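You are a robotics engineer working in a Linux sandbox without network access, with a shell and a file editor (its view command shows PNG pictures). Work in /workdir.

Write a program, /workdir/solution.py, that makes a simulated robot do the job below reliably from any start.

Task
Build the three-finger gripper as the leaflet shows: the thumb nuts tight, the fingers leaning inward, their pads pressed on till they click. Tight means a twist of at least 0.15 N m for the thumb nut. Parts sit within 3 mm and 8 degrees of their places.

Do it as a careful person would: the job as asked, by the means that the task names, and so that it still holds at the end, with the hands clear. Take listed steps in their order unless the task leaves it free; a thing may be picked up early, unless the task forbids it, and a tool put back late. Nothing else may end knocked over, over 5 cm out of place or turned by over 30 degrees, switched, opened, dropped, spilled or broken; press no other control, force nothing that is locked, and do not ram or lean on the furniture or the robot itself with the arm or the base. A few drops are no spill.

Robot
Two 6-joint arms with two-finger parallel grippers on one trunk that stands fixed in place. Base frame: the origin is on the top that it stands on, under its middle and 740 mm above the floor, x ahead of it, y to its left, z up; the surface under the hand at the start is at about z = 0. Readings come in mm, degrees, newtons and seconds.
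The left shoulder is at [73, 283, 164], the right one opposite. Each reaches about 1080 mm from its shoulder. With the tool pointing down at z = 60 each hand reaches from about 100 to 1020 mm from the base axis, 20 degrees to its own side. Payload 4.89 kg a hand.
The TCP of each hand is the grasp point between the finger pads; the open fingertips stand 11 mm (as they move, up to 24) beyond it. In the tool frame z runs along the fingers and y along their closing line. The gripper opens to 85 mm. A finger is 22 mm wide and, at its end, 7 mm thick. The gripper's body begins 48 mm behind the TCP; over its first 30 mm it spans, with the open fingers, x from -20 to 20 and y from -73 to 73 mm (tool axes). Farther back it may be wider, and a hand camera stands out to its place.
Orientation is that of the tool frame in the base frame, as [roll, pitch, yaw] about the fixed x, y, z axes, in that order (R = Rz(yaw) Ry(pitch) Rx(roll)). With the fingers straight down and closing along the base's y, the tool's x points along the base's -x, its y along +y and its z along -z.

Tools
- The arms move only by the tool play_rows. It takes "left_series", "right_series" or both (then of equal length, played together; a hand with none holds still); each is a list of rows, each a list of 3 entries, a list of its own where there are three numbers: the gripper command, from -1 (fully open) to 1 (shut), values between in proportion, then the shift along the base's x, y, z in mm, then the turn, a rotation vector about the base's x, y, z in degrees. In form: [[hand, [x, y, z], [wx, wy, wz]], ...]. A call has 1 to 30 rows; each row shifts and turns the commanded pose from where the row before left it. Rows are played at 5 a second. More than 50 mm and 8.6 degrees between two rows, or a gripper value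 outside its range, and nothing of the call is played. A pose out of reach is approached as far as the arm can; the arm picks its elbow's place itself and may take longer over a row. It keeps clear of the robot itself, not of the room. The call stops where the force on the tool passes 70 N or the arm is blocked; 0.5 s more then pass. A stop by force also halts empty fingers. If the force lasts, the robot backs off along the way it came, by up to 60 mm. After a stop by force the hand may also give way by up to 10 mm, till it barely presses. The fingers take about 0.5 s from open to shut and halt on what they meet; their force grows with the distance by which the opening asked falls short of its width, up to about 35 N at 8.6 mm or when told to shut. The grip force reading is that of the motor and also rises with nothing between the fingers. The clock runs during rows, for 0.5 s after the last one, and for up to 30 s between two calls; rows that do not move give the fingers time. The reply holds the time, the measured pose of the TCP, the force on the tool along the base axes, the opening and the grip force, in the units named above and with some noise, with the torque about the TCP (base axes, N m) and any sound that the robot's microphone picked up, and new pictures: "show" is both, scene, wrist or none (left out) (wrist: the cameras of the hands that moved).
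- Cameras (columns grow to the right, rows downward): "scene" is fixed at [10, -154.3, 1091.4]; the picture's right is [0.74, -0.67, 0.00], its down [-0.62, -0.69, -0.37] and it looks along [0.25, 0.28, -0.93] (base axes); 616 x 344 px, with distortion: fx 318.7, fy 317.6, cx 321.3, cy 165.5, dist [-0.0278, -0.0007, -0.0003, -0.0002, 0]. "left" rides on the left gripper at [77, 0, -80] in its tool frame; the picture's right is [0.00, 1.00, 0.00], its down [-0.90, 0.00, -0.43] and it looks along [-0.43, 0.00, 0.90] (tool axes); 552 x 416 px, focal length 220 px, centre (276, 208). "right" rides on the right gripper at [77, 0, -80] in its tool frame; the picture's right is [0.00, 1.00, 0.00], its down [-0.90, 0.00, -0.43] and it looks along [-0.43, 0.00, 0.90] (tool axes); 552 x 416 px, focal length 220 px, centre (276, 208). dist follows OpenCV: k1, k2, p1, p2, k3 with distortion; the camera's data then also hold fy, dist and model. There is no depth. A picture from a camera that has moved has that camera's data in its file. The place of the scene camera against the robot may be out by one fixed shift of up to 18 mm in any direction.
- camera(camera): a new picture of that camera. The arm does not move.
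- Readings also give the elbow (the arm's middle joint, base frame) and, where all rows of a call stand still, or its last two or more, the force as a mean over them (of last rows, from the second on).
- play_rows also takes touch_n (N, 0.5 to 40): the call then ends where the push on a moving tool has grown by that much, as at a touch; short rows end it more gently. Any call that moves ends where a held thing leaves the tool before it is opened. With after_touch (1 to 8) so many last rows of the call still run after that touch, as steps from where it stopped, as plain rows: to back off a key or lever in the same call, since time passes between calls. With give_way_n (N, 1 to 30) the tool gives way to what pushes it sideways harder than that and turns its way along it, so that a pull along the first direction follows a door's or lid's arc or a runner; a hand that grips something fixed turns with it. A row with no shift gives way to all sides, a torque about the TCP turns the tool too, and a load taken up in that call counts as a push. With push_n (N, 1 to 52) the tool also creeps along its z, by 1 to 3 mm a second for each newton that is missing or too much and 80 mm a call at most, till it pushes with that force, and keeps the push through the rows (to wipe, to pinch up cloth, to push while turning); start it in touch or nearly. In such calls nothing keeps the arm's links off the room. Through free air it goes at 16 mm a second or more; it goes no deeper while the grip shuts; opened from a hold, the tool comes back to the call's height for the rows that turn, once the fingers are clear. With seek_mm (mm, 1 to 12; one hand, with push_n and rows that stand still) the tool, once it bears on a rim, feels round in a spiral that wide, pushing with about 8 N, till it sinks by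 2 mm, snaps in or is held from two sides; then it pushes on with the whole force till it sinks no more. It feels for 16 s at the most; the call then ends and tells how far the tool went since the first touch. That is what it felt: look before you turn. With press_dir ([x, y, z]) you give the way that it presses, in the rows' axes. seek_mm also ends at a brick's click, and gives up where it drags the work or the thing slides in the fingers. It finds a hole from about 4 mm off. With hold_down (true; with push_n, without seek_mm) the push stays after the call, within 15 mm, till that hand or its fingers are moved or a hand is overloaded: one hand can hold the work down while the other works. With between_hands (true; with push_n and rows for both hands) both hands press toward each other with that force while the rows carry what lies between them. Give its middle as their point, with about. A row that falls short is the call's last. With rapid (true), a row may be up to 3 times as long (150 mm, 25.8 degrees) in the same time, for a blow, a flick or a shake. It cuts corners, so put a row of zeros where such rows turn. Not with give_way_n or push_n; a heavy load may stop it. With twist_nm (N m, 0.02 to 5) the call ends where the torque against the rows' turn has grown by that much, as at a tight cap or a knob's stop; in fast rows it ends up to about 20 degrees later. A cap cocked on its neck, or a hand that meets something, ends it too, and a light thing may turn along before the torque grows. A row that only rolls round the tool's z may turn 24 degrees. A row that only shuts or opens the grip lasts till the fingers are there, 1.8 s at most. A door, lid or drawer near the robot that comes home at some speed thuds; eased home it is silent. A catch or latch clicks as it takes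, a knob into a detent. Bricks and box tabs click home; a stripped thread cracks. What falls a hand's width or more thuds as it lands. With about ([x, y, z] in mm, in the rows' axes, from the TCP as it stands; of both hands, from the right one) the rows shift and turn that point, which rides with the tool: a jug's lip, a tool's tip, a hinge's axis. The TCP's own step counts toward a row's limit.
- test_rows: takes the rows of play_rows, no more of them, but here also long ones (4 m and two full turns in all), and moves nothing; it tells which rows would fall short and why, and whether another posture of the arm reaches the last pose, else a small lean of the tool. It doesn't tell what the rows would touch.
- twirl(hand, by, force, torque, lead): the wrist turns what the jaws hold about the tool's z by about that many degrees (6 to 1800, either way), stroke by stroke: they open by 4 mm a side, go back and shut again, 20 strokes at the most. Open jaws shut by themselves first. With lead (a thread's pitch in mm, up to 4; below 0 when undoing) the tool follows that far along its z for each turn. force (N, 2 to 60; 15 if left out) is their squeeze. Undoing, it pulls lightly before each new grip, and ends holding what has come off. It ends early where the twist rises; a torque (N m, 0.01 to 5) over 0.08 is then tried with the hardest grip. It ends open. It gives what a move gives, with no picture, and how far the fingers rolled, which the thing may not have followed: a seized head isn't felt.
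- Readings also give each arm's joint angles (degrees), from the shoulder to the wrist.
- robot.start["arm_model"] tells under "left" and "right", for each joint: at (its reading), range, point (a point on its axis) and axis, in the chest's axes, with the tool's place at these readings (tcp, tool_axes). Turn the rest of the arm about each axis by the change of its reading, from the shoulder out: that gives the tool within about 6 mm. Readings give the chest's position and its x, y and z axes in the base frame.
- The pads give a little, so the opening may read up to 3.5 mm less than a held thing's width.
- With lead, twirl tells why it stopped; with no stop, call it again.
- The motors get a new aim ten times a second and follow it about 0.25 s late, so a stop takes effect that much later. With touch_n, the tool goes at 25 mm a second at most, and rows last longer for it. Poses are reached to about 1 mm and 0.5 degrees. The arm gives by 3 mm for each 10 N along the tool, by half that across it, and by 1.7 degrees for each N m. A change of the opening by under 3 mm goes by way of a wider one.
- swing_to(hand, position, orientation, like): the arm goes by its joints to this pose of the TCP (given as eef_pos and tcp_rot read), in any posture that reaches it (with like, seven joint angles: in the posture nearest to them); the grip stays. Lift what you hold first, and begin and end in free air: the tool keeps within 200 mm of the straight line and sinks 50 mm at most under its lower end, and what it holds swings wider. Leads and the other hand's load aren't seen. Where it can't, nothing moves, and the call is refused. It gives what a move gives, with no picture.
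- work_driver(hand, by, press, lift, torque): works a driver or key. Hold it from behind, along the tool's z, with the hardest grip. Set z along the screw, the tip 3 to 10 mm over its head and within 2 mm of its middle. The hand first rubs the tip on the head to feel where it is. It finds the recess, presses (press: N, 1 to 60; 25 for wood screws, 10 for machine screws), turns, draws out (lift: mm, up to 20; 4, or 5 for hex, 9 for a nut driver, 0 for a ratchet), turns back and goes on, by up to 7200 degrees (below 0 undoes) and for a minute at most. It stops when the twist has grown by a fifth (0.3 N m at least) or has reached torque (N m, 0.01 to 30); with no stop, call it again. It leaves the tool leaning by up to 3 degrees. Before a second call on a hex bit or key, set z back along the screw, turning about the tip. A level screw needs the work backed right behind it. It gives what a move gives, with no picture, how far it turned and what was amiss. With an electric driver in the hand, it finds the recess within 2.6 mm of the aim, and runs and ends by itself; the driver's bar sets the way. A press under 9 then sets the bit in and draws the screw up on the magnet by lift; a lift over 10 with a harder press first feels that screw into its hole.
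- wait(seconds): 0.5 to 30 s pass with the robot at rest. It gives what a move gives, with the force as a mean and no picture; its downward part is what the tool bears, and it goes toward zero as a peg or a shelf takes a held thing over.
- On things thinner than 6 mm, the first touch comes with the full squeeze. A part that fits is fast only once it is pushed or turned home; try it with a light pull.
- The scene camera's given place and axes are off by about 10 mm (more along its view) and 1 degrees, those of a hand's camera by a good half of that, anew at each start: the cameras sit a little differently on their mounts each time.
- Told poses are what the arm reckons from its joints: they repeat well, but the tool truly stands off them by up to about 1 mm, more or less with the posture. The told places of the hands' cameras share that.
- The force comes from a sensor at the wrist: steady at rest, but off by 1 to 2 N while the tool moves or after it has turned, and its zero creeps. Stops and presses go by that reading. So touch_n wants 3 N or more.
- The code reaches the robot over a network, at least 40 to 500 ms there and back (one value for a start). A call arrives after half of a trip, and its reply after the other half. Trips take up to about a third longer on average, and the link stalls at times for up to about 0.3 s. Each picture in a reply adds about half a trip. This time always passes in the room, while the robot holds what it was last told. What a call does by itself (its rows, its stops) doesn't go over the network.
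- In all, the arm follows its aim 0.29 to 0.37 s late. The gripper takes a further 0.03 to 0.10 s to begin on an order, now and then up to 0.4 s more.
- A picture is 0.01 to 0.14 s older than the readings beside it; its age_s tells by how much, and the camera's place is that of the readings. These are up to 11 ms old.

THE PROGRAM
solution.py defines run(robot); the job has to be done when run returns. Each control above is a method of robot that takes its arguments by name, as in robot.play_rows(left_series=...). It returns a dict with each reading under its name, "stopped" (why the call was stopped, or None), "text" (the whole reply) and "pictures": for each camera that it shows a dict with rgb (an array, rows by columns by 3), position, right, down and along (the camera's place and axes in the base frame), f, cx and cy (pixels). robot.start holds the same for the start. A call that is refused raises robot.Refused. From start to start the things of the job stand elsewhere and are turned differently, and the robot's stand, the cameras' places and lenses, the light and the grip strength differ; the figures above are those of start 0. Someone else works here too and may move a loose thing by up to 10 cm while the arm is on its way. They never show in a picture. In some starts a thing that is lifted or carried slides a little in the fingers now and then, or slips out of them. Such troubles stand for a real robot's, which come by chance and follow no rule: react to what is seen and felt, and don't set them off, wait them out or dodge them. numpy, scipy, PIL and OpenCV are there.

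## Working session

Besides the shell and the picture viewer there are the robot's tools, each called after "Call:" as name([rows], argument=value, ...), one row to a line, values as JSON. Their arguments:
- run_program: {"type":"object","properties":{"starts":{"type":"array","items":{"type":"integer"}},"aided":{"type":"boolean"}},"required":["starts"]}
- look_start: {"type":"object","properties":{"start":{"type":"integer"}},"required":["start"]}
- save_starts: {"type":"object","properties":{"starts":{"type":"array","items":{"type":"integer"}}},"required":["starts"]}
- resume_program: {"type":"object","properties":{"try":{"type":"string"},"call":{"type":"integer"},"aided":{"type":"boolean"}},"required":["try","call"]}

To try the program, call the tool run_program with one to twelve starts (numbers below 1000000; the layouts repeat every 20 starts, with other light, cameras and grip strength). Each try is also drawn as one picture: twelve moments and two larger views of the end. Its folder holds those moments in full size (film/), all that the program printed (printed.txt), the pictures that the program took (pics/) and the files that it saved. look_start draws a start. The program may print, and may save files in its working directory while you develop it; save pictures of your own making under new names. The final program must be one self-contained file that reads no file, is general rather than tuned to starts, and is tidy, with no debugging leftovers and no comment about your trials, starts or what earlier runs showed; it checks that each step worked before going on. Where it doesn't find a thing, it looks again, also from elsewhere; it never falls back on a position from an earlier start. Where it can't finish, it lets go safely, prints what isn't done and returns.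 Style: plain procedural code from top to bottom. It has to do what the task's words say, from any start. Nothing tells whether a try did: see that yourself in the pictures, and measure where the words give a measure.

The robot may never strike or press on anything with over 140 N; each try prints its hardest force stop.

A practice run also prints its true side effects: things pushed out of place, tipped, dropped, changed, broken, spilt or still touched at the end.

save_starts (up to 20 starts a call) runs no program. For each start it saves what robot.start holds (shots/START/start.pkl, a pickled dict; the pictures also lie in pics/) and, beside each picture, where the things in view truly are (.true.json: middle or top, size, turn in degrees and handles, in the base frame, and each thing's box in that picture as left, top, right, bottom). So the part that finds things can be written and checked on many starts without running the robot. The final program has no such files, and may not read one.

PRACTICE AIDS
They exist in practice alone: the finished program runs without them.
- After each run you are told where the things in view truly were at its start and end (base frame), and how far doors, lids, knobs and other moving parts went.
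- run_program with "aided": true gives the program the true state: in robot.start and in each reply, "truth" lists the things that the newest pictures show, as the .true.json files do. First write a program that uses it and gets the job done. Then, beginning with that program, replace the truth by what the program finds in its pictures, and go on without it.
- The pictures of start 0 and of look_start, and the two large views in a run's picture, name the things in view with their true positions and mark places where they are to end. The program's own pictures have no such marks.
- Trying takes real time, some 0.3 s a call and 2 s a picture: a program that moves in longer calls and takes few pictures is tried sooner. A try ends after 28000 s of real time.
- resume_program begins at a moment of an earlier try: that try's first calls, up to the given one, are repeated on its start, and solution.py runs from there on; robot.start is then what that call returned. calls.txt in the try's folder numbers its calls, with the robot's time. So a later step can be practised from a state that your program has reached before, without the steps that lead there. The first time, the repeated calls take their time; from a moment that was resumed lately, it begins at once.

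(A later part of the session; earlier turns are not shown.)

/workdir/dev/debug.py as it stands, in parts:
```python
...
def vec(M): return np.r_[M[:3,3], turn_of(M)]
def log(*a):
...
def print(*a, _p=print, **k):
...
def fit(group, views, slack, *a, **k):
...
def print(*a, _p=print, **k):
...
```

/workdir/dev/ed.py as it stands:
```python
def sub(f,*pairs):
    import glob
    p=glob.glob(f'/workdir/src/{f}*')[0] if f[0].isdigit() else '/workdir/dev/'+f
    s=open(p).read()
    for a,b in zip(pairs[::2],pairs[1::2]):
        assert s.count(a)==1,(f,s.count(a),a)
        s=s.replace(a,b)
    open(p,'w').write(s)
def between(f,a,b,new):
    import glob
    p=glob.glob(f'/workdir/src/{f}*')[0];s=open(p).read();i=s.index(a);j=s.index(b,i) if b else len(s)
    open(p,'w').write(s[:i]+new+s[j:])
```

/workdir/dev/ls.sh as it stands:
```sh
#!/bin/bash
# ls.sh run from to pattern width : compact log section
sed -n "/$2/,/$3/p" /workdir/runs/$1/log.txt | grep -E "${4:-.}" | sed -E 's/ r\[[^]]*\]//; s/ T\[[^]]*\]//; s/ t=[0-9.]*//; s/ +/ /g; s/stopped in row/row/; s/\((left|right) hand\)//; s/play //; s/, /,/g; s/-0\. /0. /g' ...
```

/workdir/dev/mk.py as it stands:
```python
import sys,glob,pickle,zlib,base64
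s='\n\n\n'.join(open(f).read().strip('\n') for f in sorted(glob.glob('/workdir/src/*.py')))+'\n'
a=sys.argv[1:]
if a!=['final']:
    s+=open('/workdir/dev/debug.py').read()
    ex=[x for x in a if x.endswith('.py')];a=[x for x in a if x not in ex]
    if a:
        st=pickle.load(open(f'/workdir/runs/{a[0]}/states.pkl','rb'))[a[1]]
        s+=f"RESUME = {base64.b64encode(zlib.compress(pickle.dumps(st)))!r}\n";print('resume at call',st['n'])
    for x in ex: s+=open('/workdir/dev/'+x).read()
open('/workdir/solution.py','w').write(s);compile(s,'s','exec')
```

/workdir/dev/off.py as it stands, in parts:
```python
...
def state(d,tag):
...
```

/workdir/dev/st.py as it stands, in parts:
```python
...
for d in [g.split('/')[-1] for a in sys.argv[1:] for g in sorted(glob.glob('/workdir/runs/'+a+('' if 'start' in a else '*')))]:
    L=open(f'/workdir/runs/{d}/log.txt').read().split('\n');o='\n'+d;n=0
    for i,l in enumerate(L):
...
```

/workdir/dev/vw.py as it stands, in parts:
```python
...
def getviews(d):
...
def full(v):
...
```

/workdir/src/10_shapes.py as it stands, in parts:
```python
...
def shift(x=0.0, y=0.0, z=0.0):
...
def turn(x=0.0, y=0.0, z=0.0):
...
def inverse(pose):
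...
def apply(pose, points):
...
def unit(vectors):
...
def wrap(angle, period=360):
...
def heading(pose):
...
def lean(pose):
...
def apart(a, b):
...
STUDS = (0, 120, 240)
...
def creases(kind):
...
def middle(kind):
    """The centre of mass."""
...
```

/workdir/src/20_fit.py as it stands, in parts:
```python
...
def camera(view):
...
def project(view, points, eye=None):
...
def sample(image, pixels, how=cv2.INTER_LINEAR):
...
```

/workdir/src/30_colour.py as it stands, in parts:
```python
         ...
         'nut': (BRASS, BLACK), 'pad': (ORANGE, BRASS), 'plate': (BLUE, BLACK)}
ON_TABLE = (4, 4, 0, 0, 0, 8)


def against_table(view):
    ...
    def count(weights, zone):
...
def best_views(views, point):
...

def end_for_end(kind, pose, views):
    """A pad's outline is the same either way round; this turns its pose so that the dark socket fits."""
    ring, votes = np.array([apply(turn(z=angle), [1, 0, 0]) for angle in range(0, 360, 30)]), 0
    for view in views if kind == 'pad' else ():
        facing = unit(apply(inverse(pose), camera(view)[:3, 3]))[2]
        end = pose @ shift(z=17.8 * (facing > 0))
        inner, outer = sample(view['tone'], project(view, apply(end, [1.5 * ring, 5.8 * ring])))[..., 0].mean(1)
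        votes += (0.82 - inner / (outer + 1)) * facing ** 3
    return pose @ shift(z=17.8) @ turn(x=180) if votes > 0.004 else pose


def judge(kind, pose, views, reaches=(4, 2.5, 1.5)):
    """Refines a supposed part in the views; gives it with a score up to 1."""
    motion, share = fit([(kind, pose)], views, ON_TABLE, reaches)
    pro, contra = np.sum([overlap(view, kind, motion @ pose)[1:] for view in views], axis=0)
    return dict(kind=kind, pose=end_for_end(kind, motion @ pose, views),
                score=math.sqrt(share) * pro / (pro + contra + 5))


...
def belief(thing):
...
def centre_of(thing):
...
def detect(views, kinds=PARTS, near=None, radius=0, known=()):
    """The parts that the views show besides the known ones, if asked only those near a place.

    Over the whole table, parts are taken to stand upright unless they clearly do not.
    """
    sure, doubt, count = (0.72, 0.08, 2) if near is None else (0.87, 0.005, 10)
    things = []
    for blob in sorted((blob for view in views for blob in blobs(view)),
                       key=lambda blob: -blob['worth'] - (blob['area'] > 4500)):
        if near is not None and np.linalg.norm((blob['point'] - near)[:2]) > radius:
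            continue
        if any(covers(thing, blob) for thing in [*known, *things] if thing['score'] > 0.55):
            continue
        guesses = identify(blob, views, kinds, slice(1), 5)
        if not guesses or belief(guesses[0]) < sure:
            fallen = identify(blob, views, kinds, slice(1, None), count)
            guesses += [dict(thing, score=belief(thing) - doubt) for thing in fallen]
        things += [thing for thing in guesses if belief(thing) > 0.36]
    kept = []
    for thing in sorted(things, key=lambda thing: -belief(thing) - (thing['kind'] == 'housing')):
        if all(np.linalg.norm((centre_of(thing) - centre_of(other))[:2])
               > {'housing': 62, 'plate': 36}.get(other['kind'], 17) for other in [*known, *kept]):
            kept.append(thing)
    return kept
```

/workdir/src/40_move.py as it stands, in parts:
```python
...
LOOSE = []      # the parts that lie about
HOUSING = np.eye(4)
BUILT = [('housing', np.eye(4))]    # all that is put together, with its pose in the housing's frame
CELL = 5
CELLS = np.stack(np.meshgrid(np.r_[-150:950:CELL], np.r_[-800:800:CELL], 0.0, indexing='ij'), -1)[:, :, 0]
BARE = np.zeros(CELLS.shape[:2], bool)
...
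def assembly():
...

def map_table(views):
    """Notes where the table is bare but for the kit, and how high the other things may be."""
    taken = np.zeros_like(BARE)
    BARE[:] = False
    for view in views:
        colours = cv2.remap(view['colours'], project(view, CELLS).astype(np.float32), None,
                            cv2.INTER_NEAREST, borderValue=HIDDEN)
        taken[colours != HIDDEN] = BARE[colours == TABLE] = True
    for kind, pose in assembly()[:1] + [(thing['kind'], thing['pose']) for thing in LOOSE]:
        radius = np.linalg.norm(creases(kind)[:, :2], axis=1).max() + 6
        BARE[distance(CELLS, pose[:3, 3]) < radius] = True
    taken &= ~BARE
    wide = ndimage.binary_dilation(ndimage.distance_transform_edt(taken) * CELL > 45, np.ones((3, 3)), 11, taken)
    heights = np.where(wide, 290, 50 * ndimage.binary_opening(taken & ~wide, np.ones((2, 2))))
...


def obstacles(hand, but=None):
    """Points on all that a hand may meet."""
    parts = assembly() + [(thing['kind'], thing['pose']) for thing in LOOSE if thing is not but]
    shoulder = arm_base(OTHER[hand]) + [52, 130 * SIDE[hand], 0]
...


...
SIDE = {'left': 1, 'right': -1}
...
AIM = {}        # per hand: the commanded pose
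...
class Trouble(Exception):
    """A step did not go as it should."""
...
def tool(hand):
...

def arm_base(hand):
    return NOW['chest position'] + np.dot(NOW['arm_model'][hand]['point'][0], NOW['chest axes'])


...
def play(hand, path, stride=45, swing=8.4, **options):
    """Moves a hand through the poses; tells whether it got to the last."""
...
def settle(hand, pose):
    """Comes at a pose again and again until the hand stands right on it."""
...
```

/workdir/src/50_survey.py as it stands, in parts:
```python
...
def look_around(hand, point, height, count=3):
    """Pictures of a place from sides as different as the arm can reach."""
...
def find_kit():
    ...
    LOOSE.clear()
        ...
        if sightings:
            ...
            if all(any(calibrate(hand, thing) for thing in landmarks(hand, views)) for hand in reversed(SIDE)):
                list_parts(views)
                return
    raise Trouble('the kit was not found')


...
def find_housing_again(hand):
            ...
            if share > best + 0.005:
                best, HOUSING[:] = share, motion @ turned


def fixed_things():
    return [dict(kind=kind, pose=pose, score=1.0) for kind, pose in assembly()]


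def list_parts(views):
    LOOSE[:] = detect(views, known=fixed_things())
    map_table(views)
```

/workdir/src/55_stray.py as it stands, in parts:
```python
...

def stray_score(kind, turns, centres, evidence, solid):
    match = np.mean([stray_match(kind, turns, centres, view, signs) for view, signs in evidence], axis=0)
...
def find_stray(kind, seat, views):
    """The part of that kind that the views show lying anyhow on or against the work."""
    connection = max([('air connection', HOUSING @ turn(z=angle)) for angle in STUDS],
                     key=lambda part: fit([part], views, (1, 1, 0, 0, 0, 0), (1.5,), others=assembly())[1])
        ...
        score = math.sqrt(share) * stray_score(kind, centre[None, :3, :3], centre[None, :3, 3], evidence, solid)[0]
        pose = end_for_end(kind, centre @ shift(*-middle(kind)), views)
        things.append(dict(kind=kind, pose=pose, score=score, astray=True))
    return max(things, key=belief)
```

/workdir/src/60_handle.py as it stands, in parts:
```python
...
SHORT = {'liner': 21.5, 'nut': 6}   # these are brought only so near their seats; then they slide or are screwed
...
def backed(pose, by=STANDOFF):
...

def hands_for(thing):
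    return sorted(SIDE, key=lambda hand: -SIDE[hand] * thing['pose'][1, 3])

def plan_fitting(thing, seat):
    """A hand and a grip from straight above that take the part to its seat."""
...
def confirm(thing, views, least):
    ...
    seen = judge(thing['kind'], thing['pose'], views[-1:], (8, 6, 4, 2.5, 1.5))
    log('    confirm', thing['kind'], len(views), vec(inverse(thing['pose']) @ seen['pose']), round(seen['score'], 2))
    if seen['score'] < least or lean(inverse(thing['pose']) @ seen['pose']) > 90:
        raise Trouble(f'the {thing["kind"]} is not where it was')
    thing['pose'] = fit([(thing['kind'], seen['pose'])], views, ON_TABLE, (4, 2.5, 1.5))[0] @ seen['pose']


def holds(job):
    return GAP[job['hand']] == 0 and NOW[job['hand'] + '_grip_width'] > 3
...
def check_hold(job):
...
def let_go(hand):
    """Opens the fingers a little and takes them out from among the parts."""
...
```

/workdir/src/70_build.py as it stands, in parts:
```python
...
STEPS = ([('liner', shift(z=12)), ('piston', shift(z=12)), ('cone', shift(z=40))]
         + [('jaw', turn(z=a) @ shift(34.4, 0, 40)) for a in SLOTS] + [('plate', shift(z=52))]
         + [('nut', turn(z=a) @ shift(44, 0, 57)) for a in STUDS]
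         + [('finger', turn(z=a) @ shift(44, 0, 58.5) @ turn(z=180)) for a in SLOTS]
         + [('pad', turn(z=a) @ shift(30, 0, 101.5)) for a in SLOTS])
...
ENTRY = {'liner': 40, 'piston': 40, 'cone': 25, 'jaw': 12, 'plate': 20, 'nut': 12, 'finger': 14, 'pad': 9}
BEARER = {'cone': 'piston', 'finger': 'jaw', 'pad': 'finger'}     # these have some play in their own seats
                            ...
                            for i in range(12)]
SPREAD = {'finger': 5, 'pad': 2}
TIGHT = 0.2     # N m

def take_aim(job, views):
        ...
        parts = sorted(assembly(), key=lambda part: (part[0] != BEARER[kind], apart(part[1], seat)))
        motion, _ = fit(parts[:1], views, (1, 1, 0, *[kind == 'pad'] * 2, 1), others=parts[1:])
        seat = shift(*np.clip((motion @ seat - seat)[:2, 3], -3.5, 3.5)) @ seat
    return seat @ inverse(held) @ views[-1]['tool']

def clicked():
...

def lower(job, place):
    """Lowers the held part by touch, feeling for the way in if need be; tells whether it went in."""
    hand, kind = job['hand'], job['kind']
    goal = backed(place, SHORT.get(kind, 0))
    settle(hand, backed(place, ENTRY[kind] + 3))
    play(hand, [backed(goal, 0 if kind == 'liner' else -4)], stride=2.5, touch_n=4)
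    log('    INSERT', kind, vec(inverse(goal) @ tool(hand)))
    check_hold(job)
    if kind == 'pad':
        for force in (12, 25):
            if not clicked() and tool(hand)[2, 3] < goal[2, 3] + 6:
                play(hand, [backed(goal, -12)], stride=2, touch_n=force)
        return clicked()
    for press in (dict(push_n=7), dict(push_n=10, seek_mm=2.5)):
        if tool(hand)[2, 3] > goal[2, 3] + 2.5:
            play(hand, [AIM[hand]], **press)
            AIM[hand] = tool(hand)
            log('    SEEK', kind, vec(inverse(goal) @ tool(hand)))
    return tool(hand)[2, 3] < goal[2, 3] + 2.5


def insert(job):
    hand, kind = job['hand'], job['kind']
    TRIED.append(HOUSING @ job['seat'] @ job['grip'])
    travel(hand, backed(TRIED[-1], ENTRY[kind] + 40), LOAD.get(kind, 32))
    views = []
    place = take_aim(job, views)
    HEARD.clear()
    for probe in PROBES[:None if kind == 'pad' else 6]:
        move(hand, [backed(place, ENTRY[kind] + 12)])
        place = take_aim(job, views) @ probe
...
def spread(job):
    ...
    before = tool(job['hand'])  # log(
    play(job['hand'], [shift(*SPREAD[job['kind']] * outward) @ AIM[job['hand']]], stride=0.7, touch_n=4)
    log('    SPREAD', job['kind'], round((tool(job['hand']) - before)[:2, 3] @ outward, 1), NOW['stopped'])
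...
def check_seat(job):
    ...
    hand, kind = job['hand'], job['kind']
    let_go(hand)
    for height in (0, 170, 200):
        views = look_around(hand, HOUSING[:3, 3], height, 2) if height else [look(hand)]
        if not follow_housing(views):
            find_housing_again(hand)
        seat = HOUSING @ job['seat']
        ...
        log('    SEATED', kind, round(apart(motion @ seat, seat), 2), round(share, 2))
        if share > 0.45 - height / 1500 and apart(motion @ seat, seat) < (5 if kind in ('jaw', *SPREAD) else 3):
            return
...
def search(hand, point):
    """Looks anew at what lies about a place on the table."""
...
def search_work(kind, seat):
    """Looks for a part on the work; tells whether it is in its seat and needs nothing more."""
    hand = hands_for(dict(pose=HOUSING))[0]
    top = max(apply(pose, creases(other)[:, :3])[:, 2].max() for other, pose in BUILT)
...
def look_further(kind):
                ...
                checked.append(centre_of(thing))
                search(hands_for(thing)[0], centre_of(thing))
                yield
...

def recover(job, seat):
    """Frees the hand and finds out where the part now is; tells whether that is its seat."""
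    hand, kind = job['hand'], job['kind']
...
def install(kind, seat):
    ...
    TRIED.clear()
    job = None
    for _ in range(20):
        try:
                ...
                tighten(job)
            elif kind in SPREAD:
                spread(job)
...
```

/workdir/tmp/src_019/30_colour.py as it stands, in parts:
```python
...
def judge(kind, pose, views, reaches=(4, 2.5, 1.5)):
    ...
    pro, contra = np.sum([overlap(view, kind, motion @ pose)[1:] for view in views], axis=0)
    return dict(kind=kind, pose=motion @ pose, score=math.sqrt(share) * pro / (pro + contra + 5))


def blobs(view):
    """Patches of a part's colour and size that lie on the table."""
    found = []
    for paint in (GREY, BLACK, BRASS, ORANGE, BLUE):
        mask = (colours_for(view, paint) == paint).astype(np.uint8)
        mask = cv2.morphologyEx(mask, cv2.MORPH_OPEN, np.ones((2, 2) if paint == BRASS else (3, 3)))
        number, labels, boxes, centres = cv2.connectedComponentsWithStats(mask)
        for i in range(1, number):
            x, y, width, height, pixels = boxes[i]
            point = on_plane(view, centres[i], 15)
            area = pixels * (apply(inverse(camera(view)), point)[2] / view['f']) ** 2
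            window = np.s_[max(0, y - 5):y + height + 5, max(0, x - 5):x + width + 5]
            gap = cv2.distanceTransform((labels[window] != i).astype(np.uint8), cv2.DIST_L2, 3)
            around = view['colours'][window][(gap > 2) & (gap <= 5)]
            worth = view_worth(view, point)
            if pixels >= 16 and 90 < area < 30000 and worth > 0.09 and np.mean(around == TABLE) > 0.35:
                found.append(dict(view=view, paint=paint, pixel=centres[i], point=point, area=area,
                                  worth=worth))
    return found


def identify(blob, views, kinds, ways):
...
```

View /workdir/tmp/a.png

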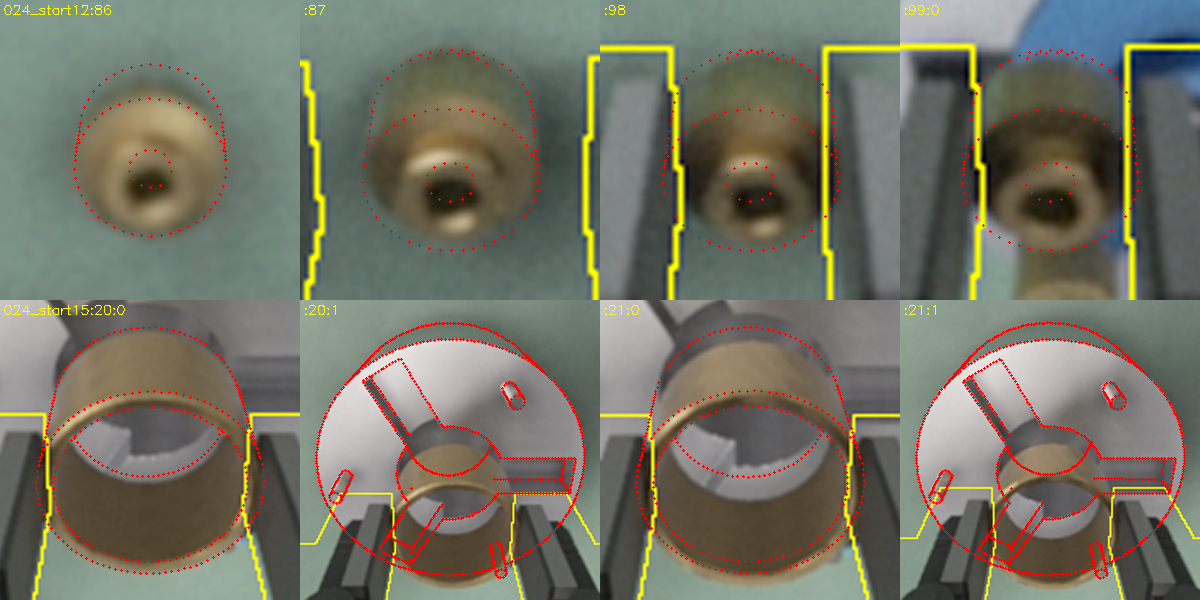

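```bash
cd /workdir; grep -h -A1 "seek_mm" runs/024_*/log.txt | grep -v '^--' | paste - - | sed -E 's/.*F(\[[^]]*\]).*first touch: (\[[^]]*\])(.*)SEEK/\1 \2 \3/; s/ +/ /g' | awk '{k=$0; sub(/\[[^]]*\]$/,"",k); print k}' | sort -k7 | cut -c1-150; cd dev; cat > t17.py <<'E'
from vw import *
import re
for d in sys.argv[1:]:
    V=getviews(d);L=open(f'/workdir/runs/{d}/log.txt').read();o=[]
    for k,a,b in re.findall(r'fit confirm (nut|cone|plate) 1 \[(\d+), (\d+)\]',L):
        W=[full(V[int(a)]),full(V[int(b)])];P=W[1]['fits'][0][0][1]
        if abs(P[2,2])<.99: continue
        h=creases(k)[:,2].max()
        r=[]
        for w in (W[:1],W):
            s=[judge(k,p,w,(8,6,4,2.5,1.5))['score'] for p in (P,P@shift(z=h)@turn(x=180))];r.append(f'{s[0]:.2f}/{s[1]:.2f}')
        o.append(f"{k[0]}{a}{'F' if P[2,2]<0 else ''} "+','.join(r).replace('0.',''))
    print(d,' '.join(o),flush=True)
E
python3 t17.py $(ls ../runs | grep 024_)
```

```text
[-1.1, -0.7, 7.4] [-1.7, 1.2, 0.0] 	 finger 
[-1.5, -3.8, 7.2] [0.4, 0.7, 0.0] 	 finger 
[-2.1, 0.1, 6.1] [1.7, 1.3, 0.0] 	 finger 
[-5.7, 0.4, 8.4] [0.8, -0.1, 0.0] 	 finger 
[4.6, -4.8, 6.4] [-2.0, -0.6, 0.1] 	 finger 
[-2.0, -6.1, 7.0] [-1.8, 0.5, 0.0] 	 jaw 
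[-2.7, 1.3, 7.0] [2.0, 0.6, -0.1] 	 jaw 
[-4.0, -5.4, 6.3] [-0.7, 0.9, 0.0] 	 jaw 
[-4.0, 4.9, 7.4] [1.1, 1.0, -0.1] 	 jaw 
[-4.8, 5.0, 10.1] [-0.1, 2.2, 0.0] 	 jaw 
[-5.5, 1.3, 6.6] [0.7, 1.2, 0.1] 	 jaw 
[-6.8, 0.7, 8.3] [-0.1, 1.9, 0.0] 	 jaw 
[0.0, -6.5, 6.3] [-0.3, 0.9, 0.0] 	 jaw 
[0.8, -3.8, 6.1] [-1.3, 1.5, 0.0] 	 jaw 
[1.2, -7.6, 8.3] [-2.9, 0.8, -0.9] 	 jaw 
[4.2, 4.7, 4.1] [-0.9, -1.1, -3.5] 	 liner 
[-0.3, -0.7, 1.5] [-0.6, -0.4, -11.5] stopped in row 2 (left hand): it sank and bears again, or is held from two sides	 finger 
[-0.4, -0.3, 1.4] [1.4, 0.7, -12.9] stopped in row 2 (left hand): it sank and bears again, or is held from two sides	 finger 
[-0.5, 1.5, 0.9] [-0.1, 0.6, -11.4] stopped in row 2 (left hand): it sank and bears again, or is held from two sides	 finger 
[-0.6, -0.5, 1.5] [-0.1, -0.8, -12.9] stopped in row 2 (left hand): it sank and bears again, or is held from two sides	 finger 
[0.0, -0.3, 1.9] [0.8, 2.4, -12.9] stopped in row 2 (left hand): it sank and bears again, or is held from two sides	 finger 
[0.0, -0.4, 1.9] [-1.3, 1.3, -12.7] stopped in row 2 (left hand): it sank and bears again, or is held from two sides	 finger 
[0.1, 0.1, 1.1] [0.1, -0.6, -12.9] stopped in row 2 (left hand): it sank and bears again, or is held from two sides	 finger 
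[0.3, -0.5, 1.7] [1.1, 0.9, -12.9] stopped in row 2 (left hand): it sank and bears again, or is held from two sides	 finger 
[0.5, -0.1, 2.0] [-0.8, -1.4, -12.9] stopped in row 2 (left hand): it sank and bears again, or is held from two sides	 finger 
[-0.2, 0.1, -0.3] [-2.2, 1.1, -13.0] stopped in row 2 (left hand): it sank and bears again, or is held from two sides	 liner 
[-0.5, -0.2, 0.9] [-3.5, 3.4, -7.6] stopped in row 2 (left hand): it sank and bears again, or is held from two sides	 liner 
[0.1, -0.5, 0.7] [-0.5, 1.5, -13.2] stopped in row 2 (left hand): it sank and bears again, or is held from two sides	 liner 
[0.2, -0.9, -1.0] [-2.3, -0.5, -13.1] stopped in row 2 (left hand): it sank and bears again, or is held from two sides	 liner 
[0.5, -0.2, 0.1] [0.1, 1.0, -13.2] stopped in row 2 (left hand): it sank and bears again, or is held from two sides	 liner 
[1.1, 0.0, 1.2] [-2.6, 1.8, -12.9] stopped in row 2 (left hand): it sank and bears again, or is held from two sides	 liner 
[-0.9, 0.1, 0.9] [0.4, 1.0, -5.1] stopped in row 2 (left hand): it sank and bears again, or is held from two sides	 plate 
[0.4, 0.4, 0.5] [0.8, 0.5, -16.7] stopped in row 2 (left hand): it sank and bears again, or is held from two sides	 plate 
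[-0.2, 0.2, 1.5] [-1.7, 2.0, -12.9] stopped in row 2 (right hand): it sank and bears again, or is held from two sides	 finger 
[0.1, -0.2, 1.5] [0.1, -0.6, -13.0] stopped in row 2 (right hand): it sank and bears again, or is held from two sides	 finger 
[-0.1, 0.6, 1.7] [-0.1, -1.0, -11.1] stopped in row 2 (right hand): it sank and bears again, or is held from two sides	 jaw 
[-1.3, -0.9, 1.0] [-3.9, 0.8, -5.2] stopped in row 2 (right hand): it sank and bears again, or is held from two sides	 liner 
[-1.4, -0.2, 0.2] [-0.5, -0.8, -13.2] stopped in row 2 (right hand): it sank and bears again, or is held from two sides	 liner 
[0.3, 0.8, 1.3] [0.7, 1.8, -8.8] stopped in row 2 (right hand): it sank and bears again, or is held from two sides	 liner 
[0.4, -0.1, 1.3] [-0.3, -0.9, -12.5] stopped in row 2 (right hand): it sank and bears again, or is held from two sides	 liner 
[-0.1, -0.2, 1.1] [0.0, -3.5, -12.0] stopped in row 2 (right hand): it sank and bears again, or is held from two sides	 nut 
[-0.3, -0.6, 0.7] [-1.1, 3.1, -5.4] stopped in row 2 (right hand): it sank and bears again, or is held from two sides	 plate 
[-0.4, -0.3, 1.3] [0.5, -0.4, -12.0] stopped in row 2 (right hand): it sank and bears again, or is held from two sides	 plate 
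[-0.4, 0.1, 0.8] [2.9, -2.5, -12.4] stopped in row 2 (right hand): it sank and bears again, or is held from two sides	 plate 
[-0.5, -0.1, 0.7] [-2.3, -0.7, -12.7] stopped in row 2 (right hand): it sank and bears again, or is held from two sides	 plate 
[0.1, -1.2, 1.6] [-0.7, 1.5, -12.5] stopped in row 2 (right hand): it sank and bears again, or is held from two sides	 plate 
[0.1, 0.3, 1.2] [-0.3, -0.6, -12.2] stopped in row 2 (right hand): it sank and bears again, or is held from two sides	 plate 
[0.3, 0.2, 0.6] [-0.2, 0.7, -12.4] stopped in row 2 (right hand): it sank and bears again, or is held from two sides	 plate 
024_start0 c28 74/48,73/49 c30 72/50,69/49 p66 88/51,87/50 n72 90/76,85/64 n78 91/71,87/63 n84 89/73,88/64
024_start12 c35 74/56,71/52 p66 84/51,83/53 p68 87/54,83/48 n75 88/75,88/67 n81 84/69,84/66 n86 73/73,61/71 n90 90/76,88/68 n96 70/77,64/70 n108F 76/71,74/74 n124 89/72,89/66
024_start14 c37 75/57,72/49 p61 83/48,78/47 n69 87/72,83/60 n71 88/71,89/63 n77 87/74,87/65 n79 85/73,87/62 n85 84/72,85/65
024_start15 c38 75/56,71/48 p62 87/53,86/52 n68 83/75,86/68 n70 93/79,89/66 n76 88/72,89/68 n82 89/74,88/64
024_start16 c28 81/58,76/51 p52 91/53,88/49 n59 90/72,87/62 n65 91/72,90/64 n71 91/71,88/64
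024_start17 c33 77/60,70/48 p57 92/49,90/47 n63 88/76,88/67 n69 89/74,90/69 n77 93/75,91/67
024_start19 c28 79/55,72/48 p52 83/47,80/44 n58 89/74,87/66 n64 90/73,89/66 n70 90/78,90/66
024_start3 c28 76/53,69/42 p61 82/47,76/45 n67 90/74,88/62 n73 88/72,83/58 n75 87/72,87/63 n81 87/72,86/60
024_start7 c28 77/59,75/53 p54 90/52,89/48 n60 89/81,86/69 n70 87/77,88/67 n88 88/74,87/66
```

```bash
cd /workdir/dev; python3 vw.py 330 4 024_start0:129:0 :129:1 :129:2 :130:2 :135:0 :135:2 :148:2 :149:2; cd ..;  dev/ls.sh 024_start0 'would not go' end 'INS|HAND|fit |JOB|touch' 130 | head -30; dev/ls.sh 024_start0 16pad 'would not go' 'touch_n.: 4' 60 | cut -d' ' -f7 | tr '\n' ' '
```

```text
 #864 right 3 {'touch_n': 6} p[350.2,98.9,45.3] F[0.2,-0.1,-0.1] w16.8 f34.3
 #865 right 14 {'touch_n': 3} p[350.7,99.6,29.7] F[-0.7,0.0,0.7] w16.8 f35.1 row 10 : TOUCH
 JOB pad left True [ 350. 100. 0. 0. 0. -120.] [432. -48. -60. 0. 0.] lean 0 0 w 16.8 32.8
 fit confirm pad 1 [144] [ 0.01 -0.04 0. 0. 0. 0. ] 0.77
 #875 left 3 {'touch_n': 6} p[351.4,99.1,30.8] F[0.5,0.0,0.1] w33.1 f0.1
 fit confirm pad 1 [144,145] [ 0.11 -0.95 0. 0. 0. 0. ] 0.71
 HAND pick_up pad 146 [ 0.16 0.1 0. 0. 0. 0. ] 0.49
 HAND held_pose pad 147 [ 0.05 0.07 0. 0. 0. 0. ] 0.45
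 fit follow_housing housing 16 [147] [0.02 0.43 0. 0. 0. 0.43] 0.64
 fit take_aim finger 1 [147] [-2.11 -0.74 0. 1.12 -0.03 0.59] 0.65
 HAND held_pose pad 148 [-0.2 -0.09 0. 0. 0. 0. ] 0.61
 fit follow_housing housing 16 [148] [-0.21 -0.17 0. 0. 0. 0.05] 0.61
 fit take_aim finger 1 [147,148] [-1.12 -1.49 0. 0.47 -0.86 -0.24] 0.71
 #886 left 8 {'touch_n': 4} p[297.5,5.0,131.7] F[0.4,0.2,1.3] w16.8 f34.9 heard: snap row 8 : TOUCH
 INSERT pad [ 0.19 0.5 0.6 -0.2 0.3 0.21]
 #887 left 4 {'touch_n': 4} p[298.1,5.9,132.1] F[-0.2,0.1,0.9] w16.8 f34.8
 fit follow_housing housing 16 [149] [ 0.51 0.06 0. 0. 0. -0.33] 0.61
 fit check_seat pad 1 [149] [-2.26 -2.33 0. 0. 0. 0. ] 0.37
 fit follow_housing housing 16 [150,151] [-0.49 -0.47 0. 0. 0. -0.01] 0.57
 fit check_seat pad 1 [150,151] [-3.78 -3.06 0. 0. 0. 0. ] 0.72
p[298.3,7.0,139.9] p[299.1,7.7,140.1] p[298.9,7.4,140.0] p[297.7,7.6,140.0] p[300.3,7.9,139.9] p[298.7,7.7,140.1] p[299.8,8.0,139.9] p[299.7,6.5,140.0] p[299.1,8.8,140.1] p[300.4,7.4,140.1] p[297.9,7.2,140.2] p[297.6,7.2,140.3] p[300.4,6.6,139.9] p[297.0,7.9,140.1] Traceback (most recent call last):
  File "/workdir/dev/vw.py", line 21, in <module>
    else: im=overlay(v,v['fits'][int(mode)],size)
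                       ~~~~~~~~~^^^^^^^^^^^
IndexError: list index out of range
```

View /workdir/tmp/a.png

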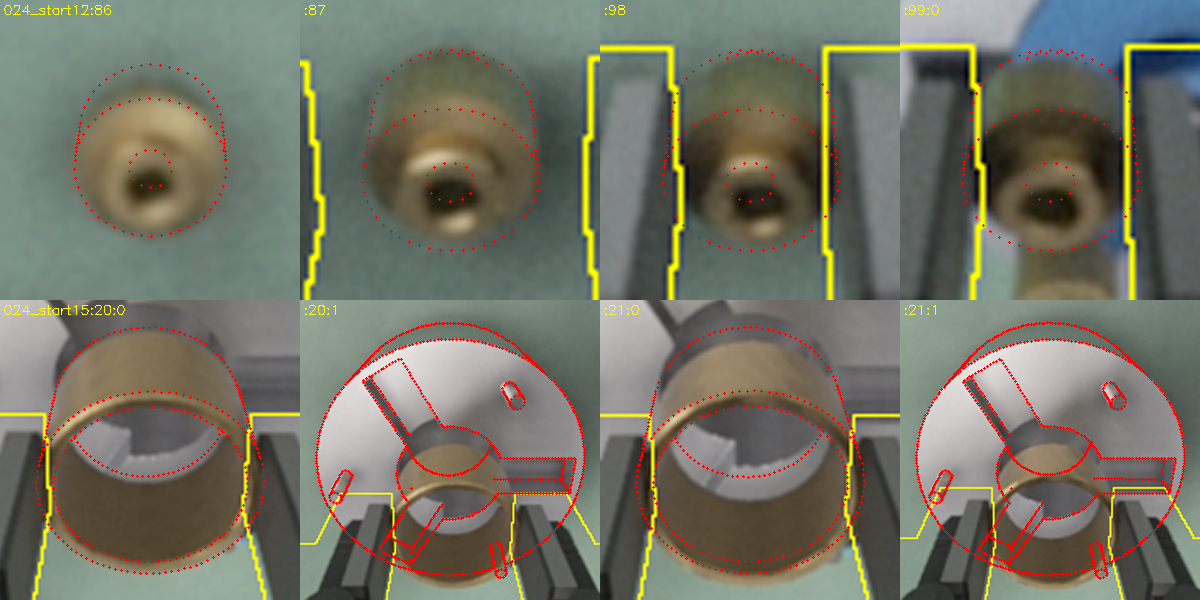

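```bash
cd /workdir/dev; python3 vw.py 330 4 024_start0:129:2 :130:2 :135:2 :148:2
```

```text
(no output)
```

View /workdir/tmp/a.png

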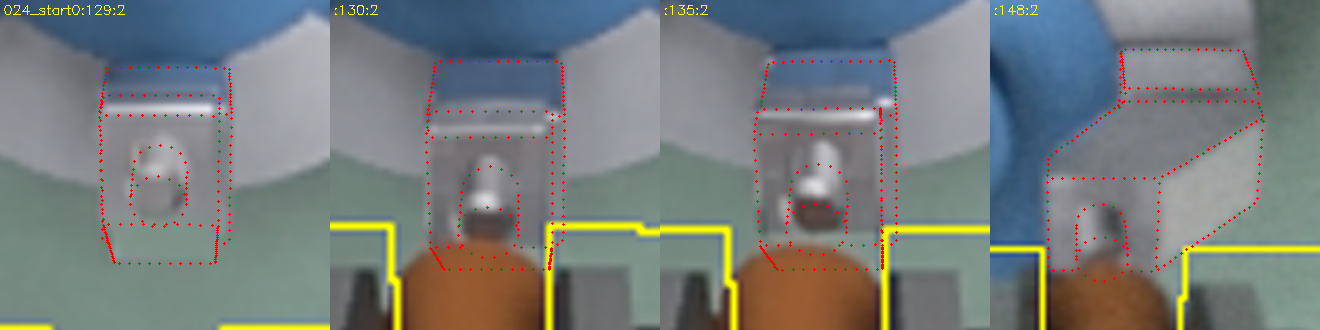

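```bash
cd /workdir/dev; cat > t18.py <<'E'
from vw import *
import re,collections
R=collections.defaultdict(lambda:collections.defaultdict(list))
for d in [g.split('/')[-1] for a in sys.argv[1:] for g in sorted(glob.glob('/workdir/runs/'+a+'*'))]:
    V=getviews(d);L=open(f'/workdir/runs/{d}/log.txt').read()
    for j in L.split('JOB ')[1:]:
        k=j.split()[0]
        m=re.search(r'fit take_aim \w+ 1 \[(\d+)',j)
        if k not in ('pad','finger') or not m or 'INSERT' not in j: continue
        v=V[int(m.group(1))];F=v['fits'][-1][0][1]
        a=abs(wrap(heading(v['tool'])-heading(F)+180*(k=='pad')))
        R[k][int(round(a/30)*30)].append(j.count('INSERT') if k=='pad' else int(float(re.search(r'INSERT \w+ \[([^\]]*)',j).group(1).split()[2])<-12.2))
for k in R:
    for a in sorted(R[k]): print(k,a,R[k][a])
E
python3 t18.py 018 019 020 021 024
```

```text
finger 0 [0, 1, 1, 0, 0, 1, 0, 0, 1, 1, 0, 0, 1, 0, 0, 1, 1, 0, 0, 1, 0, 0, 0, 0, 0, 1, 0, 1, 1, 1, 1, 0, 1, 1]
finger 180 [0, 0, 0, 0, 0, 0, 0, 0, 0, 0, 1, 0, 0, 0, 0, 0, 0, 0, 0, 0, 0, 0, 0, 0, 0, 0, 0, 0, 0, 0, 0]
pad 0 [1, 1, 1, 1, 1, 1, 1, 1, 1, 2, 2, 1, 7, 1, 1, 1]
pad 60 [1, 1, 1, 14, 1, 1]
pad 90 [3, 1, 1, 1, 5, 5, 1, 1, 1, 1, 1, 1, 1, 2, 1, 1, 1, 1, 1]
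pad 120 [1, 2, 1]
pad 150 [3]
pad 180 [1, 3, 2, 1, 8, 2, 1, 2, 14, 1, 2, 2, 1, 1, 1]
```

```bash
cd /workdir/dev; cat > t19.py <<'E'
from vw import *
import re
for d,tag,ids in (('024_start0','16pad',[[129,130],[131],[133],[135],[138],[147,148]]),):
    state(d,tag);V=getviews(d)
    for g in ids:
        W=[full(V[i]) for i in g]
        for v in W:
            k,p=v['fits'][0][0];cv2.fillConvexPoly(v['free'], cv2.convexHull(np.round(project(v, apply(p, creases(k)[:, :3]))).astype(np.int32)), 0)
        HOUSING[:]=W[-1]['fits'][1][0][1];seat=HOUSING@STEPS[len(BUILT)-1][1]
        parts = sorted(assembly(), key=lambda part: (part[0] != 'finger', apart(part[1], seat)));o=[]
        for r,t in ((0,0),(2,0),(0,2.5),(2,2.5)):
            P=parts[0][1];S=P@shift(r,0,13)@turn(y=t)@shift(z=-13)
            m,s=fit([('finger',S)],W,(1,1,0,1,1,1),others=parts[1:]);o.append(f"{(m@S@inverse(P)@seat)[:2,3].round(1)} {s:.2f}")
        print(g,*o)
E
python3 t19.py
```

```text
[129, 130] [297.6   5.5] 0.65 [297.1   4.4] 0.71 [297.    4.4] 0.74 [297.    4.3] 0.75
[131] [299.    6.5] 0.59 [297.2   4.3] 0.78 [297.3   4.5] 0.71 [297.1   4.3] 0.77
[133] [297.4   5.2] 0.68 [296.9   4.6] 0.71 [297.    4.6] 0.72 [296.8   4.5] 0.76
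[135] [299.4   6.7] 0.58 [298.7   5.6] 0.63 [299.   6.] 0.54 [297.6   4.7] 0.74
[138] [299.3   6.6] 0.61 [297.2   4.5] 0.81 [297.3   4.6] 0.79 [297.2   4.5] 0.82
[147, 148] [297.3   4.5] 0.71 [297.3   4.5] 0.71 [297.2   4.4] 0.71 [297.2   4.4] 0.71
```

```bash
cd /workdir/dev; python3 - <<'E'
from ed import *
sub('70','''        motion, _ = fit(parts[:1], views, (1, 1, 0, *[kind == 'pad'] * 2, 1), others=parts[1:])
        seat = shift(*np.clip((motion @ seat - seat)[:2, 3], -3.5, 3.5)) @ seat
''','''        slack, fits = (1, 1, 0, *[kind == 'pad'] * 2, 1), []
        for crept in [shift(*by * unit((HOUSING - seat)[:2, 3])) for by in (0, 1.7, 3.4)]:
            motion, share = fit([(BEARER[kind], crept @ parts[0][1])], views, slack, others=parts[1:])
            fits.append((share - 0.005 * len(fits), (motion @ crept @ seat - seat)[:2, 3].tolist()))
        seat = shift(*np.clip(max(fits)[1], -5, 5)) @ seat
''',"SPREAD = {'finger': 5, 'pad': 2}\n","",
"play(job['hand'], [shift(*SPREAD[job['kind']] * outward) @ AIM[job['hand']]], stride=0.7, touch_n=4)",
"play(job['hand'], [shift(*3.5 * outward) @ AIM[job['hand']]], stride=0.7, touch_n=12)",
"elif kind in SPREAD:","elif kind in ('finger', 'pad'):","('jaw', *SPREAD)","('jaw', 'finger', 'pad')")
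between('70','def lower','def insert','''def lower(job, place):
    """Lowers the held part by touch, feeling for the way in if need be; tells whether it went in."""
    hand, kind = job['hand'], job['kind']
    goal = backed(place, SHORT.get(kind, 0))
    beyond = backed(goal, 0 if kind == 'liner' else -4)
    settle(hand, backed(place, ENTRY[kind] + 3))
    play(hand, [beyond], stride=2.5, touch_n=4)
    log('    INSERT', kind, vec(inverse(goal) @ tool(hand)))
    check_hold(job)
    if kind == 'pad':
        for force in (12, 25):
            if not clicked() and tool(hand)[2, 3] < goal[2, 3] + 6:
                play(hand, [backed(goal, -12)], stride=2, touch_n=force)
        return clicked()
    for press in ({}, dict(seek_mm=2.5), dict(seek_mm=2.5)):
        height = tool(hand)[2, 3]
        if height < goal[2, 3] + 2.5:
            break
        play(hand, [AIM[hand]], push_n=10 if press else 7, **press)
        AIM[hand] = tool(hand)
        log('    SEEK', kind, vec(inverse(goal) @ tool(hand)))
        if press and tool(hand)[2, 3] > height - 3:
            break
        if goal[2, 3] + 1 < tool(hand)[2, 3] < height - 3:
            play(hand, [shift(z=beyond[2, 3] - AIM[hand][2, 3]) @ AIM[hand]], stride=2.5, touch_n=4)
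            log('    SEEK', kind, vec(inverse(goal) @ tool(hand)))
    return abs(tool(hand)[2, 3] - goal[2, 3] + 1) < 3.5


''')
between('30','def end_for_end','def judge','')
sub('30',"return dict(kind=kind, pose=end_for_end(kind, motion @ pose, views),\n                score=math.sqrt(share) * pro / (pro + contra + 5))",
'''return dict(kind=kind, pose=motion @ pose, score=math.sqrt(share) * pro / (pro + contra + 5))


def socket_misplaced(pose, views):
    """Whether the views show the dark socket of a pad at the end that is taken to be plain."""
    ring, votes = np.array([apply(turn(z=angle), [1, 0, 0]) for angle in range(0, 360, 30)]), 0
    for view in views:
        facing = unit(apply(inverse(pose), camera(view)[:3, 3]))[2]
        end = pose @ END_FOR_END if facing > 0 else pose
        inner, outer = sample(view['tone'], project(view, apply(end, [1.5 * ring, 5.8 * ring])))[..., 0].mean(1)
        votes += (0.82 - inner / (outer + 1)) * facing ** 3
    return votes > 0.004


def set_right_way_up(thing, views, close=False):
    """Pads and nuts look much alike either way up. Tells whether the thing's pose had to be turned over."""
    kind, pose = thing['kind'], thing['pose']
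    wrong = kind == 'pad' and socket_misplaced(pose, views)
    if kind == 'nut' and close and abs(pose[2, 2]) > 0.99:
        this, other = [belief(judge(kind, way, views, (8, 6, 4, 2.5, 1.5))) for way in (pose, pose @ END_FOR_END)]
        wrong = this - other < 0.08 * pose[2, 2]
    if wrong:
        thing['pose'] = pose @ END_FOR_END
    return wrong''',
"ON_TABLE = (4, 4, 0, 0, 0, 8)\n","ON_TABLE = (4, 4, 0, 0, 0, 8)\nEND_FOR_END = shift(z=17.8) @ turn(x=180)   # turns a nut or a pad over\n",
"            kept.append(thing)\n","            set_right_way_up(thing, best_views(views, centre_of(thing)) if near is not None else [])\n            kept.append(thing)\n")
sub('55',"""pose = end_for_end(kind, centre @ shift(*-middle(kind)), views)
        things.append(dict(kind=kind, pose=pose, score=score, astray=True))""","""things.append(dict(kind=kind, pose=centre @ shift(*-middle(kind)), score=score, astray=True))
        set_right_way_up(things[-1], views)""")
sub('60'," or lean(inverse(thing['pose']) @ seen['pose']) > 90","",
"""@ seen['pose']


def holds""","""@ seen['pose']
    if set_right_way_up(thing, views, close=len(views) > 1):
        LOOSE.append(thing)
        raise Trouble(f'the {thing["kind"]} lies the other way up')


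def holds""")
sub('70','''def recover(job, seat):''','def recover(thing, job, seat):','''    let_go(hand)
    search(hand, point)
''','''    let_go(hand)
    if any(other is thing for other in LOOSE):
        return False
    search(hand, point)
''','''    job = None
    for _ in range(20):''','''    thing = job = None
    for _ in range(20):''','recover(job, seat):\n                return','recover(thing, job, seat):\n                return')
E
cd ..; dev/ls.sh 024_start17 1liner 2piston '.' 150 | grep -B7 -m1 PRINT;  dev/ls.sh 024_start17 13finger 14pad 'JOB|SEARCH|confirm f' 200 | head; dev/ls.sh 024_start17 1liner JOB 'finger' 100;  dev/ls.sh 024_start3 5jaw 7plate 'HAND|JOB' 100
```

```text
 JOB liner left True [423. 314. 0. 0. 0. 0.] [379. -16. -4. 0. 0.] lean 0 0 w 43.6 59.6
 #75 left 15 p[422.8,313.4,112.6] F[-0.5,-0.2,-0.1] w85.1 f0.0
 #76 pic 16 left
 confirm liner 1 [ 0.67 -0.18 0. 0. 0. 0. ] 0.79
 fit confirm liner 1 [16] [0. 0. 0. 0. 0. 0.] 0.81
 #77 left 2 p[423.7,313.9,91.6] F[-0.1,-0.1,0.5] w59.2 f0.1
 #78 left 3 {'touch_n': 6} p[424.6,313.7,46.2] F[0.0,1.2,1.8] w59.2 f0.2 row 3 : TOUCH
PRINT Trying again: the fingers met something on their way to the liner.
 JOB finger left False [320. 229. 10. 66. 51. -88.] [510. -69. -51. 54. 43.] lean 74 0 w 6 22
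 confirm finger 1 [-0.31 3.02 -1.09 11.3 0. -3.24] 0.15
 SEARCH pad [ 282. -122. 0. 0. 0. 0.] 0.78; finger [410. -9. 0. 0. 0. 52.] 0.52; finger [302. 190. 0. 0. 0. 95.] 0.86;
 JOB finger left True [302. 190. 0. 0. 0. 95.] [334. -44. -65. 0. 0.] lean 0 0 w 18 34
 confirm finger 1 [0.14 1.24 0. 0. 0. 0.91] 0.72
 fit confirm finger 1 [98] [ 0.08 0. 0. 0. 0. 0.21] 0.62
 confirm finger 2 [-0.01 0.48 0. 0. 0. -2.42] 0.67
 fit confirm finger 1 [98,99] [0.31 0.04 0. 0. 0. 1.48] 0.65
 finger [251.68 115.07 0. 0. 0. 59.67] 0.73
 finger [299.86 189.87 0. 0. 0. 93.32] 0.73
 finger [363.35 208.85 0. 0. 0. 49.82] 0.71
 finger [410. -9.5 0. 0. 0. 52.25] 0.52
 JOB jaw left True [464. 191. 0. 0. 0. -87.] [470. -31. -73. 0. 0.] lean 0 0 w 9.8 25.8
 HAND pick_up jaw 42 [ 0.32 0.08 0. 0. 0. 0. ] 0.61
 HAND held_pose jaw 43 [ 3.33 0.16 0. 0. 0. 0. ] 0.42
 HAND held_pose jaw 43 [-1.8 -0.17 3.01 0. -5.45 0. ] 0.69
 JOB jaw left True [269. 7. 0. 0. 0. -60.] [472. -63. -13. 0. 0.] lean 0 0 w 9.8 25.8
 HAND pick_up jaw 46 [-1.09 0.26 0. 0. 0. 0. ] 0.63
 HAND held_pose jaw 47 [ 1.53 0.04 0. 0. 0. 0. ] 0.5
 HAND held_pose jaw 48 [ 0.99 0.05 0. 0. 0. 0. ] 0.49
 JOB jaw right True [509. -74. 0. 0. 0. 139.] [565. 39. -66. 0. 0.] lean 0 0 w 9.8 25.8
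 HAND pick_up jaw 52 [-0.04 -0.2 0. 0. 0. 0. ] 0.71
 HAND held_pose jaw 53 [-1.37 -0.03 0. 0. 0. 0. ] 0.66
 HAND held_pose jaw 54 [-2.73 -0.01 0. 0. 0. 0. ] 0.71
 HAND held_pose jaw 54 [ 2.11 0. 2.53 0. -33.93 0. ] 0.83
 JOB jaw left True [ 266. 2. 0. 0. 0. -120.] [471. -65. -72. 0. 0.] lean 0 0 w 9.8 25.8
 HAND pick_up jaw 57 [-0.35 0. 0. 0. 0. 0. ] 0.64
 HAND held_pose jaw 58 [ 1.52 0.21 0. 0. 0. 0. ] 0.58
 HAND held_pose jaw 59 [ 1.99 0.02 0. 0. 0. 0. ] 0.62
```

```bash
cd /workdir/dev; python3 - <<'E'
from ed import *
sub('40',"CELL = 5\n","CONNECTION = np.eye(4)              # the air connection's pose in the housing's frame\nCELL = 5\n",
'''def map_table''','''def fixed_things():
    return [dict(kind=kind, pose=pose, score=1.0)
            for kind, pose in [*assembly(), ('air connection', HOUSING @ CONNECTION)]]


def map_table''',
"parts = assembly() + [(thing['kind'], thing['pose']) for thing in LOOSE if thing is not but]","parts = [(thing['kind'], thing['pose']) for thing in fixed_things() + LOOSE if thing is not but]")
between('50','def fixed_things','def list_parts','''def find_connection(views):
    """Finds out under which of the housing's studs the air connection sits."""
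    shares = [fit([('air connection', HOUSING @ turn(z=angle))], views, (1, 1, 0, 0, 0, 0), (2, 1.5),
                  others=assembly())[1] for angle in STUDS]
    CONNECTION[:] = turn(z=STUDS[np.argmax(shares)])


''')
sub('50','''                best, HOUSING[:] = share, motion @ turned
''','''                best, HOUSING[:] = share, motion @ turned
    find_connection(views)
''','''                list_parts(views)
                return
''','''                find_connection(look_around(hands_for(HOUSING)[0], HOUSING[:3, 3], 170, 2))
                list_parts(views)
                return
''')
between('55',"    connection = max(","    evidence, solid","""    parts = [(thing['kind'], thing['pose']) for thing in fixed_things() + LOOSE
             if belief(thing) > 0.55 and apart(thing['pose'], HOUSING) < 180]
""")
between('60','def hands_for','def plan_fitting','')
sub('40','def arm_base(hand):','''def hands_for(pose):
    """Both hands, the nearer one first."""
    return sorted(SIDE, key=lambda hand: -SIDE[hand] * pose[1, 3])


def arm_base(hand):''')
import re
for f in ('60_handle','70_build'):
    p=f'/workdir/src/{f}.py';s=open(p).read().replace('hands_for(dict(pose=HOUSING))','hands_for(HOUSING)').replace('hands_for(thing)',"hands_for(thing['pose'])");open(p,'w').write(s)
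sub('30',"{'housing': 62, 'plate': 36}","{'housing': 62, 'plate': 36, 'air connection': 22}")
E
cd ..; python3 dev/mk.py; python3 dev/names.py
```

```text
unused globals []
```

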